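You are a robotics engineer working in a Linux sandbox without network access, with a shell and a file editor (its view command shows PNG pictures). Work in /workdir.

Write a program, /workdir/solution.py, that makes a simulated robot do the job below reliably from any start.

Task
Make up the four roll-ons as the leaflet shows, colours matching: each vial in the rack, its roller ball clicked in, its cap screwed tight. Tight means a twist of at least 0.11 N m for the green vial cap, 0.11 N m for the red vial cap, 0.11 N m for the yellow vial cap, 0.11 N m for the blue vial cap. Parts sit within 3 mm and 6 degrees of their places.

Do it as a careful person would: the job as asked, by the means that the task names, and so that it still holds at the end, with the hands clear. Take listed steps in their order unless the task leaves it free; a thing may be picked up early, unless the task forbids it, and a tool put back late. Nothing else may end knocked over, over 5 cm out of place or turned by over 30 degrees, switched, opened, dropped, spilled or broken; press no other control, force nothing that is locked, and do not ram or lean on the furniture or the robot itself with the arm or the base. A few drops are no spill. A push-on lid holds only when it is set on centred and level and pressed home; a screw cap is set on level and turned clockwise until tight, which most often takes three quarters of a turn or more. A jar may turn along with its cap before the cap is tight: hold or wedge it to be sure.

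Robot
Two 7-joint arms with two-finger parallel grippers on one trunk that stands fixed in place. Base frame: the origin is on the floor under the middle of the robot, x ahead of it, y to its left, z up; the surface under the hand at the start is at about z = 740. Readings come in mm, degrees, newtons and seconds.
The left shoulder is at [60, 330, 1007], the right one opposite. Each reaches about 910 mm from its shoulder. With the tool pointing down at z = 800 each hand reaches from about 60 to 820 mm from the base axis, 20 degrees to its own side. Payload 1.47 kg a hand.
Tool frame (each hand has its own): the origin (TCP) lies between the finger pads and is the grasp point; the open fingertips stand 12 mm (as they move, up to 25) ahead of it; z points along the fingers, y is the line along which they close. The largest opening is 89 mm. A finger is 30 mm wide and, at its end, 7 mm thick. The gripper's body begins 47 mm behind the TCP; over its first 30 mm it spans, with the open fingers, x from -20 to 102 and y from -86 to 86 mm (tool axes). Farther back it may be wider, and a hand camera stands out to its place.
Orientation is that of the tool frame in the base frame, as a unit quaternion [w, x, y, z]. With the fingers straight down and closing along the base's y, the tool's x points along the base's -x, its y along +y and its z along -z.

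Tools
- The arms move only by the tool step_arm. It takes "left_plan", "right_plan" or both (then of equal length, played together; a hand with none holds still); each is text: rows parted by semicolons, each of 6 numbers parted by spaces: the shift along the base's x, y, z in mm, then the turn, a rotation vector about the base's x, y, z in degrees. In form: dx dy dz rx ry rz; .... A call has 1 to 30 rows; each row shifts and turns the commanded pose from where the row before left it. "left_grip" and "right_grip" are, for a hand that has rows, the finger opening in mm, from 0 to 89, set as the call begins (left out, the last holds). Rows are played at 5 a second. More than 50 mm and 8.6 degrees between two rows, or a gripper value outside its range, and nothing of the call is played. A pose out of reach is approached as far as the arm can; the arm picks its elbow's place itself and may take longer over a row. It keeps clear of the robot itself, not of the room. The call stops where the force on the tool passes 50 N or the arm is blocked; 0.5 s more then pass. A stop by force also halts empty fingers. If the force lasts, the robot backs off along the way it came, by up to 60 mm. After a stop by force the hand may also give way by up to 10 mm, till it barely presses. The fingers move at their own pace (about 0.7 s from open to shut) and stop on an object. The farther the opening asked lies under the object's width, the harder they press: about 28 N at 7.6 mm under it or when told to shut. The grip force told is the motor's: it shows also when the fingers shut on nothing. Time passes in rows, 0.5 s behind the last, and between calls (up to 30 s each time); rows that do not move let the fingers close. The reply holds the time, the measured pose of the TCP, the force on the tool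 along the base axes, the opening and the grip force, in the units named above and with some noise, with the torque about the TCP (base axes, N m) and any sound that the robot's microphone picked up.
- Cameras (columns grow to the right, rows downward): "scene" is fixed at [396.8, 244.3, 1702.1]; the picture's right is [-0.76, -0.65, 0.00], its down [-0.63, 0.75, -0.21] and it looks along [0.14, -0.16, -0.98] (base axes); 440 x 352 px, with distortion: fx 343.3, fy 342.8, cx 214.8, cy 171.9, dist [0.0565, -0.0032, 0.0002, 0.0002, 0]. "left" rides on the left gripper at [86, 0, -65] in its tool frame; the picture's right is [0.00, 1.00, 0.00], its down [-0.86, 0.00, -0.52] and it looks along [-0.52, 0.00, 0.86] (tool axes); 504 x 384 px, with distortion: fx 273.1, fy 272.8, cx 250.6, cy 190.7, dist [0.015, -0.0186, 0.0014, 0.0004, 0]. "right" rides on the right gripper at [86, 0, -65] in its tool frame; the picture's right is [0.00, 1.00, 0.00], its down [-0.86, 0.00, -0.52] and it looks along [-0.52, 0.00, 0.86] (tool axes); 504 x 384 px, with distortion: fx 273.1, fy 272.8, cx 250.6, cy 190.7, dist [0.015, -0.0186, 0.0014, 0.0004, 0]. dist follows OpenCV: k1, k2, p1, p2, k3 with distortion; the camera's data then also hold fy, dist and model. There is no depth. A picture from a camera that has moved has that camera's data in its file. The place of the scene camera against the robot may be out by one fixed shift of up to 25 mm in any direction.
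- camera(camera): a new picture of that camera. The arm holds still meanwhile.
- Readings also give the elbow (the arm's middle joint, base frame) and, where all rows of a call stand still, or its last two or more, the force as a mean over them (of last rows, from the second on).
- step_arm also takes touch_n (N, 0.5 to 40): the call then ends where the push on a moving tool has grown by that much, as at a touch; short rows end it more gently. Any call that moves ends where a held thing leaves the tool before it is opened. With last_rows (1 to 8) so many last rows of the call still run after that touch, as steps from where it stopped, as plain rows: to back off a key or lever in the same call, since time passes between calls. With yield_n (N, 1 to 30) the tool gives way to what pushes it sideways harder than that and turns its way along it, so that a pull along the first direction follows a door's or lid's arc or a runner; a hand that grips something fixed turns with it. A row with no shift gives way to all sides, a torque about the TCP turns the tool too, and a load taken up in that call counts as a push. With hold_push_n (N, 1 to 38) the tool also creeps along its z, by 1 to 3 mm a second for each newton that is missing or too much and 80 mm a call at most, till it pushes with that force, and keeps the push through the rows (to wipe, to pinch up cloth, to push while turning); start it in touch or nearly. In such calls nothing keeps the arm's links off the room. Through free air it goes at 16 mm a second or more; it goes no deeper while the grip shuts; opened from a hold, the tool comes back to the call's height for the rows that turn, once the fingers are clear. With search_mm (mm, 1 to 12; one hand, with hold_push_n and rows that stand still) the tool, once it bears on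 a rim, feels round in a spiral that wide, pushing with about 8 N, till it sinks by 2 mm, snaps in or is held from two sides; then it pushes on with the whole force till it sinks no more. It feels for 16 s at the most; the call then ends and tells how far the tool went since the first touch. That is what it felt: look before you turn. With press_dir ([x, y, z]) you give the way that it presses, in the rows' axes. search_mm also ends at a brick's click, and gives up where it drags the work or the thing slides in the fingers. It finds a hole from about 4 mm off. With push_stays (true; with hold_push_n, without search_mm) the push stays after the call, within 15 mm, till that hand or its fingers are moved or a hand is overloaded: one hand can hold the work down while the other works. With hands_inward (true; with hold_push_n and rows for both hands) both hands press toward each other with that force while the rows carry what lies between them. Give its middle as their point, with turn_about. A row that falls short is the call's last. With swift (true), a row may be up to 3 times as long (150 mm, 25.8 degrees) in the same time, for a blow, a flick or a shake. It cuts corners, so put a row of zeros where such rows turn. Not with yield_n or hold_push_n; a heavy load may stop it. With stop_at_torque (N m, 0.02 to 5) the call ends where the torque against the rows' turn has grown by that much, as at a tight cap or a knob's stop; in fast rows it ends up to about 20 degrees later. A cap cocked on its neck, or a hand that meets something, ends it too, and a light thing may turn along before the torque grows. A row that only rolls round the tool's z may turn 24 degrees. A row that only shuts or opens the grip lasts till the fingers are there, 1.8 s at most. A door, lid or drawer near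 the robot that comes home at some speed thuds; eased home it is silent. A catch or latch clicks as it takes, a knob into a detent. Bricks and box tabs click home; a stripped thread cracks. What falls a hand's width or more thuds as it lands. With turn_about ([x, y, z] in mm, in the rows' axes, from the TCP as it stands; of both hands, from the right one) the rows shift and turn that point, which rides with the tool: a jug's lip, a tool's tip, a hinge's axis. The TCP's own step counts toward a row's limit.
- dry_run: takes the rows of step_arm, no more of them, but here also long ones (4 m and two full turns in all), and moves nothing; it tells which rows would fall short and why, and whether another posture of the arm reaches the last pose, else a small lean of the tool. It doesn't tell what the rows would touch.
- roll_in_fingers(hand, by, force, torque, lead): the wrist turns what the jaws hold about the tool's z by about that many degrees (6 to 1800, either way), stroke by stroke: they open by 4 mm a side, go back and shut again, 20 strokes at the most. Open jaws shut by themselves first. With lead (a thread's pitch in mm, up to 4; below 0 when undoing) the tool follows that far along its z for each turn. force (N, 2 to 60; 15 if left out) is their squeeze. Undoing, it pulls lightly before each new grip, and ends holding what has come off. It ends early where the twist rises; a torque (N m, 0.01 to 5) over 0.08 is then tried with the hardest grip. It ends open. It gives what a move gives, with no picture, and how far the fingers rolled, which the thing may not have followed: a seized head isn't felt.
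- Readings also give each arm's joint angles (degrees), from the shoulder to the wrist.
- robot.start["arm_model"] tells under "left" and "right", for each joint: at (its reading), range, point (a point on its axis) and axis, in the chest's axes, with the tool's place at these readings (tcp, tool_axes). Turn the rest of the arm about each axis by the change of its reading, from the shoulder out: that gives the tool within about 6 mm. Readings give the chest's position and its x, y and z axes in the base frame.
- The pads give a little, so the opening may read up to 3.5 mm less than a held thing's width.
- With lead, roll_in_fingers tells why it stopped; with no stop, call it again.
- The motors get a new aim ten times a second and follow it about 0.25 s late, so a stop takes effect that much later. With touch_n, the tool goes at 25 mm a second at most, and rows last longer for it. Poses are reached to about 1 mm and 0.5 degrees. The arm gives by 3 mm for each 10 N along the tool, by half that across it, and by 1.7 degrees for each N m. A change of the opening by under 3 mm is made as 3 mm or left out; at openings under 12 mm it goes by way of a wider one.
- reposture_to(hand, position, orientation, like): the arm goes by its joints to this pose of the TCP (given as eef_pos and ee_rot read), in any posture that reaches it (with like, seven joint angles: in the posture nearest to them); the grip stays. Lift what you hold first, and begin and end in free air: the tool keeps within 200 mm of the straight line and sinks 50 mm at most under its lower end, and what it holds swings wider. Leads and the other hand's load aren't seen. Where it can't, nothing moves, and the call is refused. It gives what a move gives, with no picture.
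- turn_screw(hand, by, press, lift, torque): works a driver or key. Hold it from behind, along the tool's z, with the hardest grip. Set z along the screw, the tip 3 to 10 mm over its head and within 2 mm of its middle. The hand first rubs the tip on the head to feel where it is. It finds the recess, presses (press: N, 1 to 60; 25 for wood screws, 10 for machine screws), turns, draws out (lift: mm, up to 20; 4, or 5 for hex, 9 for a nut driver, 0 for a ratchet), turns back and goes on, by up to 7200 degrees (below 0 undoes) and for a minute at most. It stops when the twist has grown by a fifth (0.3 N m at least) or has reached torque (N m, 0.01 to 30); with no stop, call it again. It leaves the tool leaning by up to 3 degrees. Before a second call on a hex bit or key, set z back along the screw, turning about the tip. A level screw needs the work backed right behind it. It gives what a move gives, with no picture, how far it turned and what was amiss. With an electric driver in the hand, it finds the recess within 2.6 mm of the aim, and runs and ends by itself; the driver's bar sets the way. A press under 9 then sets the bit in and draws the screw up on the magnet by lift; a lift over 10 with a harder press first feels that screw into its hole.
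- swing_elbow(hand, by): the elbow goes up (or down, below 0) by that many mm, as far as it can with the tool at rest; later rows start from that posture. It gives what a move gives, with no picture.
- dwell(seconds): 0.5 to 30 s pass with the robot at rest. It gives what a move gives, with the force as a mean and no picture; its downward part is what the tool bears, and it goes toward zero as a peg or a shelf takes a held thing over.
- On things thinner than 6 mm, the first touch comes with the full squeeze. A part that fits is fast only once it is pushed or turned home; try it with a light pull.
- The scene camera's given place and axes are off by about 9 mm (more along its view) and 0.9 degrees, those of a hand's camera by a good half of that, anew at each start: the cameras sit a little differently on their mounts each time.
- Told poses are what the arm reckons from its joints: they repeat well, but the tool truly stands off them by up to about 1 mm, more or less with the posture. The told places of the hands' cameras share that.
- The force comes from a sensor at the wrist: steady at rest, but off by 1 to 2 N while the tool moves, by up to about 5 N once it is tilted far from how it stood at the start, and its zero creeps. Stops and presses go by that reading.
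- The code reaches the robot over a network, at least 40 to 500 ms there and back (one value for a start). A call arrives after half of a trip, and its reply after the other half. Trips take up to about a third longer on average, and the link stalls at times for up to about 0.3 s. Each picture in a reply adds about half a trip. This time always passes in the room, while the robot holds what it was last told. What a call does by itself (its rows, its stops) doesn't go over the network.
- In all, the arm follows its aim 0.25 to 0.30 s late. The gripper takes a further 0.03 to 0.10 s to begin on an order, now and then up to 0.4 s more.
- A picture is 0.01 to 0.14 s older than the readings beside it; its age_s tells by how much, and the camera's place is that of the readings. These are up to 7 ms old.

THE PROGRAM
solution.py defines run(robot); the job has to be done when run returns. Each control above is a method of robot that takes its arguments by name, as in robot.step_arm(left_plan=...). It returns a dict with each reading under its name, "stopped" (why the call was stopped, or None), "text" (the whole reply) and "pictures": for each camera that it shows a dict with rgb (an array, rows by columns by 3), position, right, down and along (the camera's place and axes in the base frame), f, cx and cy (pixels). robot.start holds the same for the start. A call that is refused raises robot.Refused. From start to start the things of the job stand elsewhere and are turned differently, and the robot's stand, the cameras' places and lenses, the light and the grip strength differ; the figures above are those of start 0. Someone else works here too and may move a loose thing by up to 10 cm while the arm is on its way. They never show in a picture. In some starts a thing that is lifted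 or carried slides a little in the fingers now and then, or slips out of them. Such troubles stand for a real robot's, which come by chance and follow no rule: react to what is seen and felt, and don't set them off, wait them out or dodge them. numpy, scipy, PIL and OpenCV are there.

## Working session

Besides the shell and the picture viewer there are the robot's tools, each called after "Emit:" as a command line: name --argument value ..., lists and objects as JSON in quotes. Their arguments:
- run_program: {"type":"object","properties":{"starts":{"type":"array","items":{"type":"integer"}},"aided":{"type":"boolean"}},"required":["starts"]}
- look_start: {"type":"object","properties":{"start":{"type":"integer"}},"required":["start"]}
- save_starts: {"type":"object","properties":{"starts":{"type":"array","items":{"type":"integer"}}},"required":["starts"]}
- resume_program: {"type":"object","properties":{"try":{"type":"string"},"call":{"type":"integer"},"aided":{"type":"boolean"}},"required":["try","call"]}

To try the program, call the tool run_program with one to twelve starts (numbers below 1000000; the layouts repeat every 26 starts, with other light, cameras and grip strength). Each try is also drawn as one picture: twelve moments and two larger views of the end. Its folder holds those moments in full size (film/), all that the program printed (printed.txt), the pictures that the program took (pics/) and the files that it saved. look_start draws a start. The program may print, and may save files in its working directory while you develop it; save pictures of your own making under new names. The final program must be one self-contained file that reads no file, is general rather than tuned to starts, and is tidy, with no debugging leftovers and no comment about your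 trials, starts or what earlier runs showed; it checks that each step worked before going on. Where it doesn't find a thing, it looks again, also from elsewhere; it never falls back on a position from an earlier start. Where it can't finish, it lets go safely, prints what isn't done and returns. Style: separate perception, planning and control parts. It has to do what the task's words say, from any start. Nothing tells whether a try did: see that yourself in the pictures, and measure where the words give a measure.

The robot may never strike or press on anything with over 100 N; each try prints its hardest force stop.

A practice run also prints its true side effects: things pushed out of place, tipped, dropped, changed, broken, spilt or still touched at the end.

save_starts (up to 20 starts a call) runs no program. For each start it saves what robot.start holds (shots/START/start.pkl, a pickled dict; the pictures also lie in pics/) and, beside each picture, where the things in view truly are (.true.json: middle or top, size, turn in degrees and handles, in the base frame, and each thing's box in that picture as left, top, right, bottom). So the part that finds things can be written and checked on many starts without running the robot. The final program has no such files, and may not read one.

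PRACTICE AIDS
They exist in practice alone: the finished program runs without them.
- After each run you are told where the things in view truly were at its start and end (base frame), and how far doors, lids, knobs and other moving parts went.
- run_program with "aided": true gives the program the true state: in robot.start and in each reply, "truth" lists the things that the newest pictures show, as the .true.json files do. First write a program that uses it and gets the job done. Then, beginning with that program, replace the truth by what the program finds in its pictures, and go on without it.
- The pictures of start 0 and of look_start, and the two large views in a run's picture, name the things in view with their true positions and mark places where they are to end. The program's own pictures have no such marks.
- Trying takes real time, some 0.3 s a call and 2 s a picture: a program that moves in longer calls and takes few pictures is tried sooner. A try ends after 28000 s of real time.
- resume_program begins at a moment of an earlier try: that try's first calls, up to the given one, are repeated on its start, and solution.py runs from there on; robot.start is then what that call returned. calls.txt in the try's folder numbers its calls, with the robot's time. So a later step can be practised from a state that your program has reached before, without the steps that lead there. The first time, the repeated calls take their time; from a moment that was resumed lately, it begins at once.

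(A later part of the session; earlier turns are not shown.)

```bash
cd /workdir && cat src/k_job.py
```

```text
# ======================================================================================
# Control: free moves and looking
# ======================================================================================

PARKING = {"left": hand_pose((330, 340, 1070)), "right": hand_pose((330, -300, 1070))}


class Pilot:
    """Takes the arms through free air. One of them works while the other is parked."""

    def __init__(self, control, world):
        self.control, self.world, self.working = control, world, None
        self.planner = Planner(world, control.arms, {hand: control.joints(hand) for hand in HANDS})

    def go(self, hand, postures, costs, part=None, grasp=None):
        """Goes to the cheapest of some postures that the robot agrees to."""
        mover = self.planner.mover(hand, self.control.gap(hand), part, grasp)
        for _ in range(3):
            route = mover.cheapest_route(self.control.joints(hand), postures, costs + mover.arm.aversion(postures))
            with contextlib.suppress(Refusal):
                return self.control.follow(hand, route)
        raise NoWay("the robot refuses the ways that were planned")

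    def park_both(self):
        for hand in HANDS:
            self.go(hand, *self.planner.mover(hand, OPEN).postures([PARKING[hand]]))
            self.planner.resting[hand] = self.control.joints(hand)

    def take_over(self, hand):
        if self.working not in (None, hand):
            self.go(self.working, self.planner.resting[self.working][None], np.zeros(1))
        self.working = hand

    def hands_for(self, point):
        """Both hands, the one that suits a point better first."""
        bias = {"left": 90, "right": -90, None: 0}[self.working]
        return HANDS if point[1] + bias > 0 else HANDS[::-1]

    def aim_camera(self, hand, target, reach, merit):
        route = self.planner.mover(hand, OPEN).viewpoint(self.control.joints(hand), target, reach, merit)
        self.take_over(hand)
        if self.control.gap(hand) < OPEN - 5:
            self.control.set_grip(hand, OPEN)
        self.control.follow(hand, route)


class Inspector:
    """Takes pictures where they are needed, and enters what they show into the world."""

    SURE = {VIAL: 0.5, ROLLER: 0.3, CAP: 0.25}      # direction cues that settle a part's way round

    def __init__(self, control, world, pilot):
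        self.control, self.world, self.pilot = control, world, pilot
        self.mounts = {hand: CAMERA_MOUNT for hand in HANDS}

    def view(self, hand):
        return self.control.view(hand, self.mounts)

    def look(self, target, reach, earlier=(), liking=lambda tool, sight: 0, hands=None):
        """A view of a target, from another direction than the earlier ones."""
        def merit(tool, sight):
            apart = min([angle_between(sight, view.camera[:3, 2]) for view in earlier] + [45])
            return 300 * apart / 45 + liking(tool, sight)

        *others, last = hands or self.pilot.hands_for(target)
        for hand in others:
            with contextlib.suppress(Setback):
                self.pilot.aim_camera(hand, target, reach, merit)
                return self.view(hand)
        self.pilot.aim_camera(last, target, reach, merit)
        return self.view(last)

    def look_around(self, target, reach, count=2, **options):
        views = []
        for _ in range(count):
            views.append(self.look(target, reach, views, **options))
        return views

    def calibration_views(self, hand):
        views = []

        def variety(tool, sight):
            turned = [np.linalg.norm(rotation_between(view.tool, tool)) for view in views]
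            tilted = [angle_between(view.tool[:3, 2], tool[:3, 2]) for view in views]
            return 4 * min(turned + [70]) + 6 * min(tilted + [25])

        for _ in range(5):
            views.append(self.look(self.world.rack[:3, 3], 240, liking=variety, hands=[hand]))
        return views

    def overview(self, attempt):
        """Views from high up of the table before the robot, from other places at each attempt."""
        return [self.look(np.array([580, side * (100 + 60 * attempt), TABLE_Z]), 420, hands=[hand])
                for hand, side in zip(HANDS, (1, -1))]

    def survey(self, views):
        """Finds the large things, calibrates the cameras on them and finds the parts; tells whether that worked."""
        world = self.world
        self.mounts.update({hand: CAMERA_MOUNT for hand in HANDS})
        world.board = find_board(views)
        world.rack = None if world.board is None else find_rack(views, world.board)
        if world.rack is None:
            return False
        near, wide = [], list(views)
        for hand, side in zip(HANDS, (1, -1)):
            near += self.calibration_views(hand)
            wide += self.look_around(apply(world.board, (10, side * 240, 0)), 360, hands=[hand])
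            wide.append(self.look(apply(world.board, (100, side * 70, 0)), 300, hands=[hand]))
        poses = calibrate(wide + near, world.board)
        if poses is None:
            return False
        world.rack, world.board = poses[RACK], poses[BOARD]
        world.leaflet = find_leaflet(wide, world.board)
        if world.leaflet is None:
            return False
        detect(wide + near, world)
        return True

    def search(self, part):
        """Looks for a part: where it was last seen, then over the board, then around it."""
        places = [apply(self.world.board, (x, y, 0)) for x, ys in (
            (70, (0, 200, -200)), (-90, (-200, 0, 200)), (0, (400, -400)), (-280, (-280, 0, 280))) for y in ys]
        if part.last_seen is not None:
            last = np.append(part.last_seen[:2], BOARD_Z)
            places = [last] + sorted(places, key=lambda place: distance(place, last))
        for place in places:
            with contextlib.suppress(Setback):
                detect(self.look_around(place, 280, 3), self.world)
            if part.pose is not None:
                return
        raise Setback(f"the {part} is nowhere to be seen")

    def inspect(self, part):
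        """Finds a loose part's exact pose from close by."""
        def liking(tool, sight):
            end_on = abs(sight @ part.pose[:3, 2])
            return 200 * ramp(end_on, 0.3, 0.7) if part.kind is CAP else 200 * ramp(end_on, 0.6, 0.3)

        if part.pose is None:
            self.search(part)
        views = [self.look(part.middle, 205, liking=liking)]
        while len(views) < 5:
            views.append(self.look(part.middle, 205, views, liking))
            cue = track_part(views, self.world, part)
            if cue is None:
                part.lose()
                raise Setback(f"the {part} is not where it was")
            if cue > self.SURE[part.kind]:
                break
        track_neighbours(views, self.world, part)
        detect(views, self.world)

    def inspect_rack(self):
        """Finds the exact poses of the rack and of what stands in it; tells how high each top part stands."""
        world = self.world

        def liking(tool, sight):
            return 200 * ramp(sight @ world.rack[:3, 1], -0.3, 0.1)        # the labels are to show

        for reach in (240, 240, 340):
            before = world.rack
            views = self.look_around(apply(before, 25 * Z), reach, liking=liking)
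            if track_rack(views, world) and distance(world.rack[:3, 3], before[:3, 3]) < 30:
                return {world.stack(colour)[-1]: track_roll_on(views, world, colour)
                        for colour in COLOURS if world.stack(colour)}
        raise Setback("the rack is not where it was")


# ======================================================================================
# Control: handling the parts
# ======================================================================================

CAP_GRASP_HEIGHT = 39.5     # of the TCP over the lower end of a cap that is screwed down
SNUG, TIGHT = 0.07, 0.18    # N m: where the quick turning of a cap ends, and the slow; 0.11 is asked for
LEAST_TURN = 200.0          # a cap that stiffens before this is cocked on its neck
SIDE_PRESS, FULL_PRESS = 30.0, 46.0     # on a roller that is held from the side, and straight on its ball


class Handler:
    """Picks the parts up and fits them, checking each step by sight, touch or sound."""

    def __init__(self, control, world, pilot, inspector):
        self.control, self.world, self.pilot, self.inspector = control, world, pilot, inspector
        self.planner = pilot.planner
        self.part = self.grasp = None       # what the working hand holds, and the tool's pose in its frame
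        self.parallax = np.zeros(3)         # how far beside its place the hand's camera shows that part
        self.source = None                  # the approach by which that was picked up
        self.top = None                     # while the hand is on an approach: where it is free again

    @property
    def hand(self):
        return self.pilot.working

    @property
    def tool(self):
        return self.control.tool(self.hand)

    def enter(self, hand, approach, postures=None):
        """Goes to the top of an approach."""
        self.pilot.take_over(hand)
        if self.part is None:
            self.control.set_grip(hand, approach.opening)
        self.pilot.go(hand, *(postures or self.planner.postures(hand, approach)), self.part, self.grasp)
        self.top = approach.path[0]
        self.check_hold()

    def lower(self, goal, way_out, gently, beyond=0.0):
        """Lowers the tool to a goal, gently at the last; tells whether it touched something."""
        ready = shift(gently * way_out) @ goal
        if self.control.move(self.hand, ready, stride=10, touch_n=7):
            return True
        self.control.settle(self.hand, ready)
        return bool(self.control.move_by(self.hand, -(gently + beyond) * way_out, stride=1.5, touch_n=4))

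    def height_over(self, goal, way_out):
        return (self.tool[:3, 3] - goal[:3, 3]) @ way_out

    def withdraw(self):
        if self.top is not None:
            top, self.top = self.top, None
            self.control.move(self.hand, top, stride=12)
            self.check_hold()

    def check_hold(self):
        """Keeps a held part's pose up to date, and notices when it has slipped out."""
        if self.part is not None:
            part, part.pose = self.part, self.tool @ inverse(self.grasp)
            if self.control.gap(self.hand) < 6:
                self.part = self.grasp = None
                part.lose()
                raise Setback(f"the {part} slipped out of the fingers")

    def release(self):
        self.check_hold()
        self.control.set_grip(self.hand, self.control.gap(self.hand) + RELEASE)
        self.part = self.grasp = None
        self.withdraw()

    def pick_up(self, part, transfer):
        approach, known = transfer.pick, part.pose
        self.enter(transfer.hand, approach)
        seen = glance_at(self.inspector.view(self.hand), self.world, part)
        if seen is None:
            part.lose()
            raise Setback(f"the {part} has been moved")
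        grasp = inverse(known) @ approach.path[-1]
        goal, part.pose = seen @ grasp, seen
        self.lower(goal, approach.way_out, 18)
        part.failed += (goal,)
        short = self.height_over(goal, approach.way_out)
        grasp = inverse(seen) @ shift(short * approach.way_out) @ goal
        if short > 2.5 and (short > 8 or firmness(part.kind, grasp) < 0.8):
            raise Setback(f"the fingers met something on their way to the {part}")
        self.control.set_grip(self.hand, 0)
        if self.control.gap(self.hand) < 6:
            self.control.set_grip(self.hand, approach.opening)
            raise Setback(f"the fingers missed the {part}")
        self.part, self.grasp, self.source, self.parallax = part, grasp, approach, np.zeros(3)
        part.fast, part.turned = False, 0.0
        self.check_hold()
        self.parallax = -(self.slide(np.arange(-4, 4.1, 0.5)) or 0) * upward(self.tool) @ self.tool[:3, :3]
        self.withdraw()
        part.failed = ()

    def slide(self, slides):
        return slide_in_fingers(self.inspector.view(self.hand), self.world, self.part, self.parallax, slides)

    def check_grasp(self):
        """Looks at how the part sits in the fingers, and takes a slide into account."""
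        part, slide = self.part, self.slide(np.arange(-2, 30.1, 0.5))
        if slide is not None and slide >= 1.5:
            part.pose = shift(-slide * upward(self.tool)) @ part.pose
            self.grasp = inverse(part.pose) @ self.tool
        if (slide is None or slide > 8 or firmness(part.kind, self.grasp) < 0.3
                or abs(self.control.gap(self.hand) - part.kind.width) > 2):
            raise Setback(f"the {part} does not sit in the fingers as it should")

    def put_down(self, goals=()):
        """Lays the held part down: at one of the goals, at another free spot, or where it came from."""
        part, hand, planner = self.part, self.hand, self.planner
        goals = itertools.chain(goals, *(planner.stopovers(part, standing) for standing in (False, True)))
        ways = filter(None, (planner.best(hand, planner.set_downs(part, self.grasp, goal)) for goal in goals))
        for approach, _ in itertools.chain(itertools.islice(ways, 3), [(self.source, 0)]):
            with contextlib.suppress(NoWay):
                self.enter(hand, approach)
                self.lower(approach.path[-1], approach.way_out, 20, beyond=1.0)
                self.release()
                part.pose = at_rest(part.kind, part.pose, self.world)
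                return
        self.let_go()

    def let_go(self):
        """The last resort: lowers the held part straight down until it bears on something, and leaves it there."""
        part, self.top = self.part, self.tool
        self.control.move_by(self.hand, (TABLE_Z - part.middle[2]) * Z, stride=5, touch_n=4)
        self.release()
        part.lose()

    def fit_in(self):
        """Takes the held part home: a vial into its pocket, a roller into its neck, a cap onto it."""
        part, hand, kind = self.part, self.hand, self.part.kind
        self.check_grasp()
        way = self.planner.best(hand, self.planner.homecomings(part, self.grasp))
        if way is None:
            raise Setback(f"the {part} cannot go home in this grasp")
        approach, planned = way[0], self.grasp
        self.enter(hand, approach)
        if not labels_match([self.inspector.view(hand)], self.world):
            raise Setback("the rack has been moved")
        self.check_grasp()
        way_out = approach.way_out
        goal = shift(kind.proud * way_out) @ approach.path[-1] @ inverse(planned) @ self.grasp
        self.control.sounds.clear()
        self.lower(goal, way_out, kind.entry - kind.proud + 5, beyond=8.0)
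        height = self.feel_in(goal, way_out, kind.guided)
        if "snap" not in self.control.sounds and not -5 < height < kind.caught:
            raise Setback(f"the {part} did not go into its place")
        part.fast = kind is VIAL or (kind is ROLLER and self.press_home(way_out, SIDE_PRESS))
        self.release()
        part.seated = True
        part.pose = self.world.seat(part) @ shift(kind.proud * (not part.fast) * Z)

    def feel_in(self, goal, way_out, guided):
        """Feels round for the way in wherever the held part bears on a rim; tells its height over the goal."""
        before, height = np.inf, self.height_over(goal, way_out)
        while guided < height < before - 2 and "snap" not in self.control.sounds:
            self.control.move_by(self.hand, np.zeros(3), hold_push_n=10, search_mm=5, press_dir=(-way_out).tolist())
            before, height = height, self.height_over(goal, way_out)
        self.check_hold()
        return height

    def press_home(self, way_out, hardest):
        """Presses ever harder, giving way sideways, until a roller is home; tells whether it is."""
        start, unloaded, push = self.control.aims[self.hand], self.control.force(self.hand), 0.0
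        for _ in range(30):
            force = self.control.force(self.hand) - unloaded
            push = force @ way_out
            if "snap" in self.control.sounds or push > hardest:
                break
            step = 0.3 * (force - push * way_out) - np.interp(push, (25, 44), (2.5, 0.7)) * way_out
            if self.control.move_by(self.hand, step, rest=1):
                break
        self.control.move(self.hand, start)
        return "snap" in self.control.sounds or push > FULL_PRESS

    def get_over(self, part, height, gaps):
        """Goes to the top of an approach along a seated part's axis; tells that approach."""
        hand, approach, *postures = self.planner.overhead(part, height, gaps)
        self.enter(hand, approach, postures)
        if not labels_match([self.inspector.view(hand)], self.world):
            raise Setback("the rack has been moved")
        return approach

    def click_in(self, roller):
        """Presses a roller that sits in its vial home with the fingertips."""
        approach = self.get_over(roller, ROLLER.length + fingertip(0), (0,))
        goal, way_out = approach.path[-1], approach.way_out
        self.control.sounds.clear()
        if self.lower(goal, way_out, 8, beyond=4.0) and abs(self.height_over(goal, way_out)) < 3:
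            roller.fast = self.press_home(way_out, FULL_PRESS)
        self.withdraw()
        if not roller.fast:
            raise Setback(f"the {roller} did not click in")

    def screw_down(self, cap):
        approach = self.get_over(cap, CAP_GRASP_HEIGHT - CAP.proud, (CAP.width + 12, CAP.width))
        if self.lower(approach.path[-1], approach.way_out, 25):
            raise Setback(f"the fingers met something on their way to the {cap}")
        for _ in range(3):
            cap.turned += self.control.roll(self.hand, 600, force=15, torque=SNUG, lead=THREAD_LEAD)
            cap.fast = self.tighten(cap)
            if cap.fast or cap.turned > 1100:
                break
        if cap.fast and cap.turned < LEAST_TURN:
            self.control.roll(self.hand, -(cap.turned + 60), force=40)
            cap.fast, cap.turned = False, 0.0
        self.control.set_grip(self.hand, approach.opening)
        self.top = shift(approach.path[0][:3, 3] - approach.path[-1][:3, 3]) @ self.tool
        self.withdraw()
        if not cap.fast:
            raise Setback(f"the {cap} did not get tight")

    def tighten(self, cap):
        """Turns a cap on in small steps, which leave the rack in its place; tells whether it got tight."""
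        control, hand, step = self.control, self.hand, 1.5
        unloaded = control.torque(hand)
        control.set_grip(hand, 0)
        for count in range(30):
            control.move(hand, control.aims[hand] @ turn(step * Z), rest=1)
            cap.turned += step
            torque = control.torque(hand) - unloaded
            if torque > TIGHT or (count > 8 and torque < SNUG / 2):
                break
        return torque > TIGHT

    def recover(self):
        """Gets the working hand free and empty."""
        for last_resort in (False, False, True, True):
            with contextlib.suppress(Setback):
                self.withdraw()
                self.check_hold()
                if self.part is not None and last_resort:
                    self.let_go()
                elif self.part is not None:
                    self.put_down()
                return


# ======================================================================================
# The job
# ======================================================================================

class Job:
    PATIENCE = 8        # attempts at each part

    def __init__(self, robot):
        self.control, self.world = Control(robot), World()
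        self.pilot = Pilot(self.control, self.world)
        self.inspector = Inspector(self.control, self.world, self.pilot)
        self.handler = Handler(self.control, self.world, self.pilot, self.inspector)
        self.attempts = dict.fromkeys(self.world.parts.values(), 0)
        self.rack_checked = False

    def get_to_know(self):
        pictures = self.control.robot.start["pictures"]
        views = [self.control.view(hand, self.inspector.mounts, pictures[hand]) for hand in HANDS]
        self.world.board = find_board(views)
        self.pilot.park_both()
        for attempt in range(4):
            with contextlib.suppress(Setback):
                if self.inspector.survey(self.inspector.overview(attempt) if attempt else views):
                    return
        raise Setback("the board, the rack and the leaflet could not be made out")

    def next_part(self):
        """The next part in the leaflet's order: all vials, then all rollers, then all caps."""
        parts = self.world.parts
        due = [part for (kind, colour), part in parts.items() if not part.done and self.attempts[part] < self.PATIENCE
               and all(parts[below, colour].done for below in KINDS[:KINDS.index(kind)])]
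        return min(due, key=lambda part: (KINDS.index(part.kind), self.attempts[part]), default=None)

    def check_rack(self):
        """Looks at what stands in the rack; a part is done only if it is seen in its place."""
        for part, excess in self.inspector.inspect_rack().items():
            if excess is None or excess > (4 if part.kind is VIAL else 6):
                part.lose()
            else:
                part.fast &= excess <= 4
                part.done = part.fast
        self.rack_checked = True

    def bring_home(self, part):
        """Takes a loose part home, or a step toward that; tells whether it is home."""
        planner = self.pilot.planner
        transfer = planner.transfer(part)
        if transfer is None or len(part.failed) > 2:
            obstacle = planner.obstacle_to(part)
            if obstacle is not None:
                self.inspector.inspect(obstacle)
                transfer, part.failed = planner.indirect(obstacle), ()
        if transfer is None:
            raise Setback(f"there is no way to pick the {part} up")
        self.handler.pick_up(transfer.pick.part, transfer)
        if transfer.stopover is None:
            self.handler.fit_in()
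        else:
            self.handler.put_down([transfer.stopover])
        return part.seated

    def work_on(self, part):
        if not self.rack_checked:
            self.check_rack()
        if not part.seated:
            self.inspector.inspect(part)
            part.seated = self.world.is_at_seat(part)
            part.fast |= part.seated and part.kind is VIAL
            if not part.seated and not self.bring_home(part):
                return
            self.check_rack()
        if part.seated and not part.fast:
            (self.handler.screw_down if part.kind is CAP else self.handler.click_in)(part)
            self.check_rack()

    def run(self):
        self.get_to_know()
        while (part := self.next_part()) is not None:
            self.attempts[part] += 1
            try:
                self.work_on(part)
            except Setback as setback:
                print(f"Setback: {setback}.")
                self.rack_checked = False
                self.handler.recover()
        self.pilot.take_over(None)


def run(robot):
    job = Job(robot)
    try:
        job.run()
    except Setback as setback:
        print(f"Stopped: {setback}.")
    left = [str(part) for part in job.world.parts.values() if not part.done]
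    print(f"Not done: {', '.join(left)}." if left else "All four roll-ons are made up.")
```

```bash
cd /workdir && cat src/g_world.py src/h_motion.py src/j_control.py
```

```text
# ======================================================================================
# Planning: what stands where
# ======================================================================================

@dataclass
class Solid:
    """A box or a cylinder about its pose's z, grown on all sides by a skin."""
    pose: np.ndarray
    half: np.ndarray
    round: bool = False
    skin: float = 0.0

    def distances(self, points):
        local = np.abs((points - self.pose[:3, 3]) @ self.pose[:3, :3])
        if self.round:
            local = np.stack([np.hypot(local[..., 0], local[..., 1]), local[..., 2]], axis=-1)
        excess = local - (self.half[1:] if self.round else self.half)
        outside = np.sqrt(np.sum(np.maximum(excess, 0) ** 2, axis=-1))
        return outside + np.minimum(excess.max(axis=-1), 0) - self.skin

    def corners(self):
        return apply(self.pose, Segment(-1, 1, 1, PLAIN, not self.round).outline() * self.half)

    def may_hide(self, point, eye):
        """Whether the solid may stand between an eye and a point."""
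        away = self.distances(point + np.eye(3)) - self.distances(point - np.eye(3))
        return unit(away) @ (eye - point) + self.distances(point) < 0


def block(pose, low, high):
    low, high = np.array(low, float), np.array(high, float)
    return Solid(pose @ shift((low + high) / 2), (high - low) / 2)


def clearance(solids, centres, radii, enough=60.0):
    """The least distance, up to what is enough, between each set of spheres and the solids."""
    least = np.full(centres.shape[:-2], enough)
    points = centres.reshape(-1, 3)
    middle = (points.min(axis=0) + points.max(axis=0)) / 2
    reach = distance(points.max(axis=0), middle) + np.max(radii) + enough
    for solid in solids:
        if solid.distances(middle) < reach:
            least = np.minimum(least, np.min(solid.distances(centres) - radii, axis=-1))
    return least


def solids_of(part):
    return [Solid(part.pose @ shift((low + high) / 2 * Z), np.array([radius, radius, (high - low) / 2]), not square)
            for low, high, radius, square in part.kind.bulk]


class World:
    """What has been seen so far."""

    def __init__(self):
        self.board = self.leaflet = self.rack = None
        self.parts = {(kind, colour): Part(kind, colour) for kind in KINDS for colour in COLOURS}

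    def known(self, without=()):
        return [part for part in self.parts.values() if part.pose is not None and part not in without]

    def seat(self, part):
        """The pose in which a part is to end."""
        if part.kind is VIAL:
            return self.rack @ shift((POCKET_X[part.colour], POCKET_Y, -POCKET_DEPTH))
        return self.parts[VIAL, part.colour].pose @ shift(part.kind.seat_height * Z)

    def is_at_seat(self, part):
        if part.kind is not VIAL and not self.parts[VIAL, part.colour].seated:
            return False
        local = inverse(self.seat(part)) @ part.pose
        return np.hypot(*local[:2, 3]) < 4 and local[2, 3] < part.kind.proud + 4 and angle_between(local[:3, 2], Z) < 15

    def stack(self, colour):
        """The seated parts of one roll-on, from the bottom up."""
        return [self.parts[kind, colour] for kind in KINDS if self.parts[kind, colour].seated]

    def move_rack(self, pose):
        for part in self.known():
            if part.seated:
                part.pose = pose @ inverse(self.rack) @ part.pose
        self.rack = pose

    def ground(self, points, spread=0.0):
        """The height of the rack, board or table under points, or within a spread of them."""
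        height = TABLE_Z
        for pose, size in ((self.board, BOARD_SIZE), (self.rack, RACK_SIZE)):
            local = apply(inverse(pose), points)
            height = np.where(np.all(np.abs(local[..., :2]) < size[:2] / 2 + spread, axis=-1),
                              apply(pose, local * (1, 1, 0))[..., 2], height)
        return height

    def ground_solids(self, cover=0.0):
        """The table, raised by a cover for whatever may stand on it, and the board."""
        solids = [block(shift(TABLE_Z * Z), (-2000, -2000, -200), (2000, 2000, cover))]
        if self.board is not None:
            solids.append(Solid(self.board @ shift(-BOARD_SIZE[2] / 2 * Z), BOARD_SIZE / 2))
        return solids

    def rack_solids(self):
        return [] if self.rack is None else [Solid(self.rack @ shift(-RACK_SIZE[2] / 2 * Z), RACK_SIZE / 2)]

    def fixtures(self):
        """The large things on the table and the bounds of the work place."""
        if self.board is None:
            return []
        spot = shift(np.append(self.board[:2, 3], TABLE_Z))
        leaflet, width = self.leaflet, LEAFLET_WIDTH / 2 + 3
        if leaflet is None:
            leaflet, width = self.board @ shift((BOARD_SIZE[0] / 2 + 20, 0, -BOARD_SIZE[2])), width + 110
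        return self.rack_solids() + [
            block(leaflet @ LEAFLET_FACE, (-LEAFLET_SLOPE / 2 - 40, -width, -60), (LEAFLET_SLOPE / 2 + 5, width, 0)),
            block(spot, (-2000, -900, 0), (2000, -590, 2000)),      # side wall
            block(spot, (330, -2000, 0), (700, 2000, 2000)),        # back wall
            block(spot, (-90, 540, 0), (400, 1500, 155)),           # sideboard
            block(spot, (40, -600, 0), (300, -435, 100)),           # the corner with the laundry
            *(Solid(self.board @ shift(socket), np.array([10.0, 10, 5]), True) for socket in SOCKETS)]

    def obstacles(self, without=()):
        return self.fixtures() + [solid for part in self.known(without) for solid in solids_of(part)]

    def may_hold_a_part(self, points):
        """Whether points lie over the table near the board, and in none of the large things."""
        near = np.all(np.abs(apply(inverse(self.board), points)) < (420, 560, 110), axis=-1)
        return near & (clearance(self.ground_solids() + self.fixtures(), points[..., None, :], 0) > 3)


# ======================================================================================
# Planning: postures, routes and viewpoints
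# ======================================================================================

class Setback(Exception):
    """A step did not go as planned; the job looks again and tries anew."""


class NoWay(Setback):
    """Nothing has moved, for want of a free way."""


class Refusal(Setback):
    """The robot would not make a move."""


def travel(start, postures):
    """A cost, in degrees, of moving between postures."""
    change = np.abs(postures - start) * (1, 1.3, 1, 1.3, 0.7, 0.7, 0.4)
    return change.max(axis=-1) + 0.2 * change.sum(axis=-1)


def placed_spheres(pose, spheres):
    return np.column_stack([apply(pose, spheres[:, :3]), spheres[:, 3]])


class Mover:
    """Plans the free moves of one arm among solids, with its fingers at one opening."""

    MARGIN = 14.0       # kept at the ends of a free move; it grows toward the middle

    def __init__(self, arm, solids, gap, load=None):
        self.arm, self.solids = arm, solids
        self.hand = gripper_spheres(round(gap), coarse=True)
        if load is not None:
            self.hand = np.vstack([self.hand, load])

    def hand_clearance(self, tools):
        return clearance(self.solids, apply_each(tools, self.hand[:, :3]), self.hand[:, 3])

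    def arm_clearance(self, postures):
        links = self.arm.links(postures)
        column = Solid(shift(self.arm.shoulder - 120 * Z), np.array([70.0, 70, 170]), True)
        return np.minimum(clearance(self.solids, links, Arm.LINK_RADII),
                          np.min(column.distances(links[..., 8:, :]) - 90, axis=-1))

    def clearance(self, postures):
        return np.minimum(self.arm_clearance(postures), self.hand_clearance(self.arm.forward(postures)[0]))

    def postures(self, path):
        """Postures at the first pose from which the arm can follow a path, and their costs."""
        first = self.arm.postures(path[0])[::2]
        joints, costs = first, np.zeros(len(first))
        for step, pose in enumerate(path):
            if not len(first):
                break
            miss = 0.0
            if step:
                joints, miss = self.arm.follow(joints, pose)
            room = self.arm_clearance(joints)
            costs = np.maximum(costs, self.arm.strain(joints) + 3 * np.maximum(45 - room, 0)
                               + 1.5 * np.maximum(travel(first, joints) - 30, 0))
            good = (room > self.MARGIN) & (miss < 1) & (self.arm.room(joints) > -5) & (joints[:, 3] > 33)
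            first, joints, costs = first[good], joints[good], costs[good]
        return first, costs

    def is_free(self, chain):
        """Whether the straight joint moves through a chain of postures keep clear."""
        way = np.vstack([np.linspace(a, b, int(np.abs(b - a).max() / 3) + 2)
                         for a, b in itertools.pairwise(chain)])
        room = self.clearance(way)
        gone = np.minimum(*(np.abs(way - end).max(axis=1) for end in (way[0], way[-1])))
        needed = np.interp(gone, (0, 25), (min(self.MARGIN, room[0], room[-1]) - 3, 2 * self.MARGIN))
        return bool(np.all(room > needed)) and not np.any(self.arm.aversion(way[gone > 25]) >= 400)

    def raised(self, joints):
        """A nearby posture with the tool higher and a little nearer to the shoulder."""
        tool = self.arm.forward(joints)[0]
        inward = unit((self.arm.shoulder - tool[:3, 3]) * (1, 1, 0))
        rise = np.clip(1030 - tool[2, 3], 0, 130)
        for pull in (0.0, 0.5, 1.2):
            found, miss = self.arm.follow(joints[None], shift(rise * (Z + pull * inward)) @ tool)
            if miss[0] < 5 and self.arm.room(found)[0] > 0 and found[0, 3] > 36:
                return found[0]
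        return joints

    def route(self, start, goal):
        """A chain of postures from start to goal, or None."""
        first, last = self.raised(start), self.raised(goal)
        for vias in ([], [first], [last], [first, last]):
            if self.is_free([start, *vias, goal]):
                return self.legs([start, *vias, goal])
        noise = np.random.default_rng(0).normal(size=(400, 7)) * np.linspace(8, 45, 400)[:, None]
        vias = (first + last) / 2 + noise
        vias = vias[(self.arm.room(vias) > 0) & (vias[:, 3] > 36)]
        vias = vias[self.clearance(vias) > 3 * self.MARGIN] if len(vias) else vias
        for via in vias[:40]:
            for chain in ([start, via, goal], [start, first, via, last, goal]):
                if self.is_free(chain):
                    return self.legs(chain)
        return None

    def legs(self, chain):
        """The chain cut up until the tool runs nearly straight on each leg."""
        stops = []
        for start, end in itertools.pairwise(chain):
            tools = self.arm.forward(np.linspace(start, end, 13))[0][:, :3, 3]
            astray = np.linalg.norm(tools - np.linspace(tools[0], tools[-1], 13), axis=1).max()
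            sunk = min(tools[0, 2], tools[-1, 2]) - tools[:, 2].min()
            if astray > 110 or sunk > 30:
                stops += self.legs([start, (start + end) / 2, end])
            elif np.abs(end - start).max() > 0.2:
                stops.append(end)
        return stops

    def cheapest_route(self, start, postures, costs):
        """The route to the cheapest of these postures that has one."""
        for index in np.argsort(costs + travel(start, postures))[:6]:
            route = self.route(start, postures[index])
            if route is not None:
                return route
        raise NoWay("there is no free way for the arm")

    def viewpoint(self, start, target, reach, merit, pitches=(-25, -12, 0, 15)):
        """A route to a pose whose camera looks at the target; merit(tool, sight) lowers the cost."""
        options = []
        for yaw, pitch, far in itertools.product(range(0, 360, 20), pitches, (1.0, 1.3)):
            tool = hand_pose((0, 0, 0), yaw, pitch)
            camera = tool @ CAMERA_MOUNT
            tool = shift(target - far * reach * camera[:3, 2] - camera[:3, 3]) @ tool
            options.append((tool, camera[:3, 2], far))
        tools = np.array([tool for tool, _, _ in options])
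        room = self.hand_clearance(tools)
        steps = np.linspace(25, 0.7 * reach, 10)[:, None]
        sights = np.array([target - steps * sight for _, sight, _ in options])
        in_sight = clearance(self.solids[1:], sights, np.zeros(1))      # the first is the table
        ranked = []
        for (tool, sight, far), hand_room, sight_room in zip(options, room, in_sight):
            postures = self.arm.postures(tool)[::2] if hand_room > 1.3 * self.MARGIN else []
            if len(postures):
                cost = 400 * (far - 1) + 300 * ramp(sight_room, 13, 0) - merit(tool, sight)
                ranked.append((cost + np.min(travel(start, postures) + self.arm.strain(postures)), cost, tool))
        found, costs = [np.zeros((0, 7))], [np.zeros(0)]
        for _, cost, tool in sorted(ranked, key=lambda entry: entry[0]):
            postures, strains = self.postures([tool])
            found.append(postures)
            costs.append(strains + cost)
            if sum(len(p) > 0 for p in found) >= 6:
                break
        return self.cheapest_route(start, np.vstack(found), np.concatenate(costs))


# ======================================================================================
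# Control
# ======================================================================================

class Control:
    """The robot's calls, with its latest readings and the pose that each hand was told."""

    def __init__(self, robot):
        self.robot, self.readings = robot, robot.start
        self.aims = {hand: self.tool(hand) for hand in HANDS}
        self.sounds = []
        chest = pose_of(np.transpose(robot.start["chest axes"]), robot.start["chest position"])
        self.arms = {hand: Arm(robot.start["arm_model"][hand], chest) for hand in HANDS}

    def tool(self, hand):
        axes = Rotation.from_quat(np.roll(self.readings[f"{hand}_ee_rot"], -1)).as_matrix()
        return pose_of(axes, self.readings[f"{hand}_eef_pos"])

    def joints(self, hand):
        return np.array(self.readings[f"{hand}_joint angles"], float)

    def gap(self, hand):
        return float(self.readings[f"{hand}_finger_gap"])

    def force(self, hand):
        return np.array(self.readings.get(f"{hand}_mean force", self.readings[f"{hand}_ft_force"]), float)

    def torque(self, hand):
        """The torque that the tool exerts about its z."""
        return float(-self.tool(hand)[:3, 2] @ self.readings[f"{hand}_moment"])

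    def call(self, name, **arguments):
        try:
            self.readings = getattr(self.robot, name)(**arguments)
        except self.robot.Refused as refusal:
            raise Refusal(f"{name} was refused: {refusal}") from refusal
        if self.readings.get("heard"):
            self.sounds.append(str(self.readings["heard"]))
        return self.readings["stopped"]

    def view(self, hand, mounts, picture=None):
        picture = picture or self.robot.camera(camera=hand)["pictures"][hand]
        axes = frame(picture["along"], picture["down"])[:3, :3] @ CAMERA_MOUNT[:3, :3].T
        return View(picture, hand, pose_of(axes, self.tool(hand)[:3, 3]), self.gap(hand), mounts)

    def move(self, hand, goal, stride=30.0, sweep=7.0, rest=0, grip=None, **options):
        """A straight move, in rows of at most a stride and a sweep; tells why it stopped, if so."""
        start = self.aims[hand]
        change = np.append(goal[:3, 3] - start[:3, 3], rotation_between(start, goal))
        rows = max(np.linalg.norm(change[:3]) / stride, np.linalg.norm(change[3:]) / sweep)
        rows = int(np.clip(np.ceil(rows), 1, 30 - rest))
        plan = [change / rows] * rows + [np.zeros(6)] * rest
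        options[f"{hand}_plan"] = "; ".join(" ".join(f"{value:.3f}" for value in row) for row in plan)
        if grip is not None:
            options[f"{hand}_grip"] = float(grip)
        stopped = self.call("step_arm", **options)
        short = "out of reach" in self.readings["text"] and distance(self.tool(hand)[:3, 3], goal[:3, 3]) > 2
        self.aims[hand] = self.tool(hand) if stopped or short or "hold_push_n" in options else goal
        if short and not stopped:
            raise Setback(f"the {hand} hand fell short of its goal")
        return stopped

    def move_by(self, hand, vector, **options):
        return self.move(hand, shift(vector) @ self.aims[hand], **options)

    def set_grip(self, hand, gap):
        self.move(hand, self.aims[hand], grip=gap)

    def settle(self, hand, goal, tolerance=0.45):
        """Takes out the small error that is left after a move."""
        for _ in range(3):
            tool = self.tool(hand)
            error, tilt = goal[:3, 3] - tool[:3, 3], rotation_between(tool, goal)
            if np.linalg.norm(error) < tolerance and np.linalg.norm(tilt) < 0.6:
                return
            self.move(hand, shift(error) @ turn(tilt, self.aims[hand][:3, 3]) @ self.aims[hand], rest=1)

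    def roll(self, hand, angle, **options):
        """Turns what the fingers hold, stroke by stroke; tells how far they rolled."""
        self.call("roll_in_fingers", hand=hand, by=angle, **options)
        self.aims[hand] = self.tool(hand)
        return abs(float(self.readings["fingers rolled"]))

    def follow(self, hand, route):
        for joints in route:
            self.reposture(hand, joints)

    def reposture(self, hand, joints, splits=2):
        goal = self.arms[hand].forward(joints)[0]
        try:
            stopped = self.call("reposture_to", hand=hand, position=goal[:3, 3].tolist(), like=joints.tolist(),
                                orientation=np.roll(Rotation.from_matrix(goal[:3, :3]).as_quat(), 1).tolist())
        except Refusal:
            if not splits:
                self.arms[hand].barred.append(joints)
                raise
            for stop in ((self.joints(hand) + joints) / 2, joints):
                self.reposture(hand, stop, splits - 1)
            return
        self.aims[hand] = self.tool(hand) if stopped else goal
        if stopped:
            raise Setback(f"the {hand} arm was stopped: {stopped}")
        if np.abs(self.joints(hand) - joints).max() > 40:
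            raise Setback(f"the {hand} arm took another posture")
```

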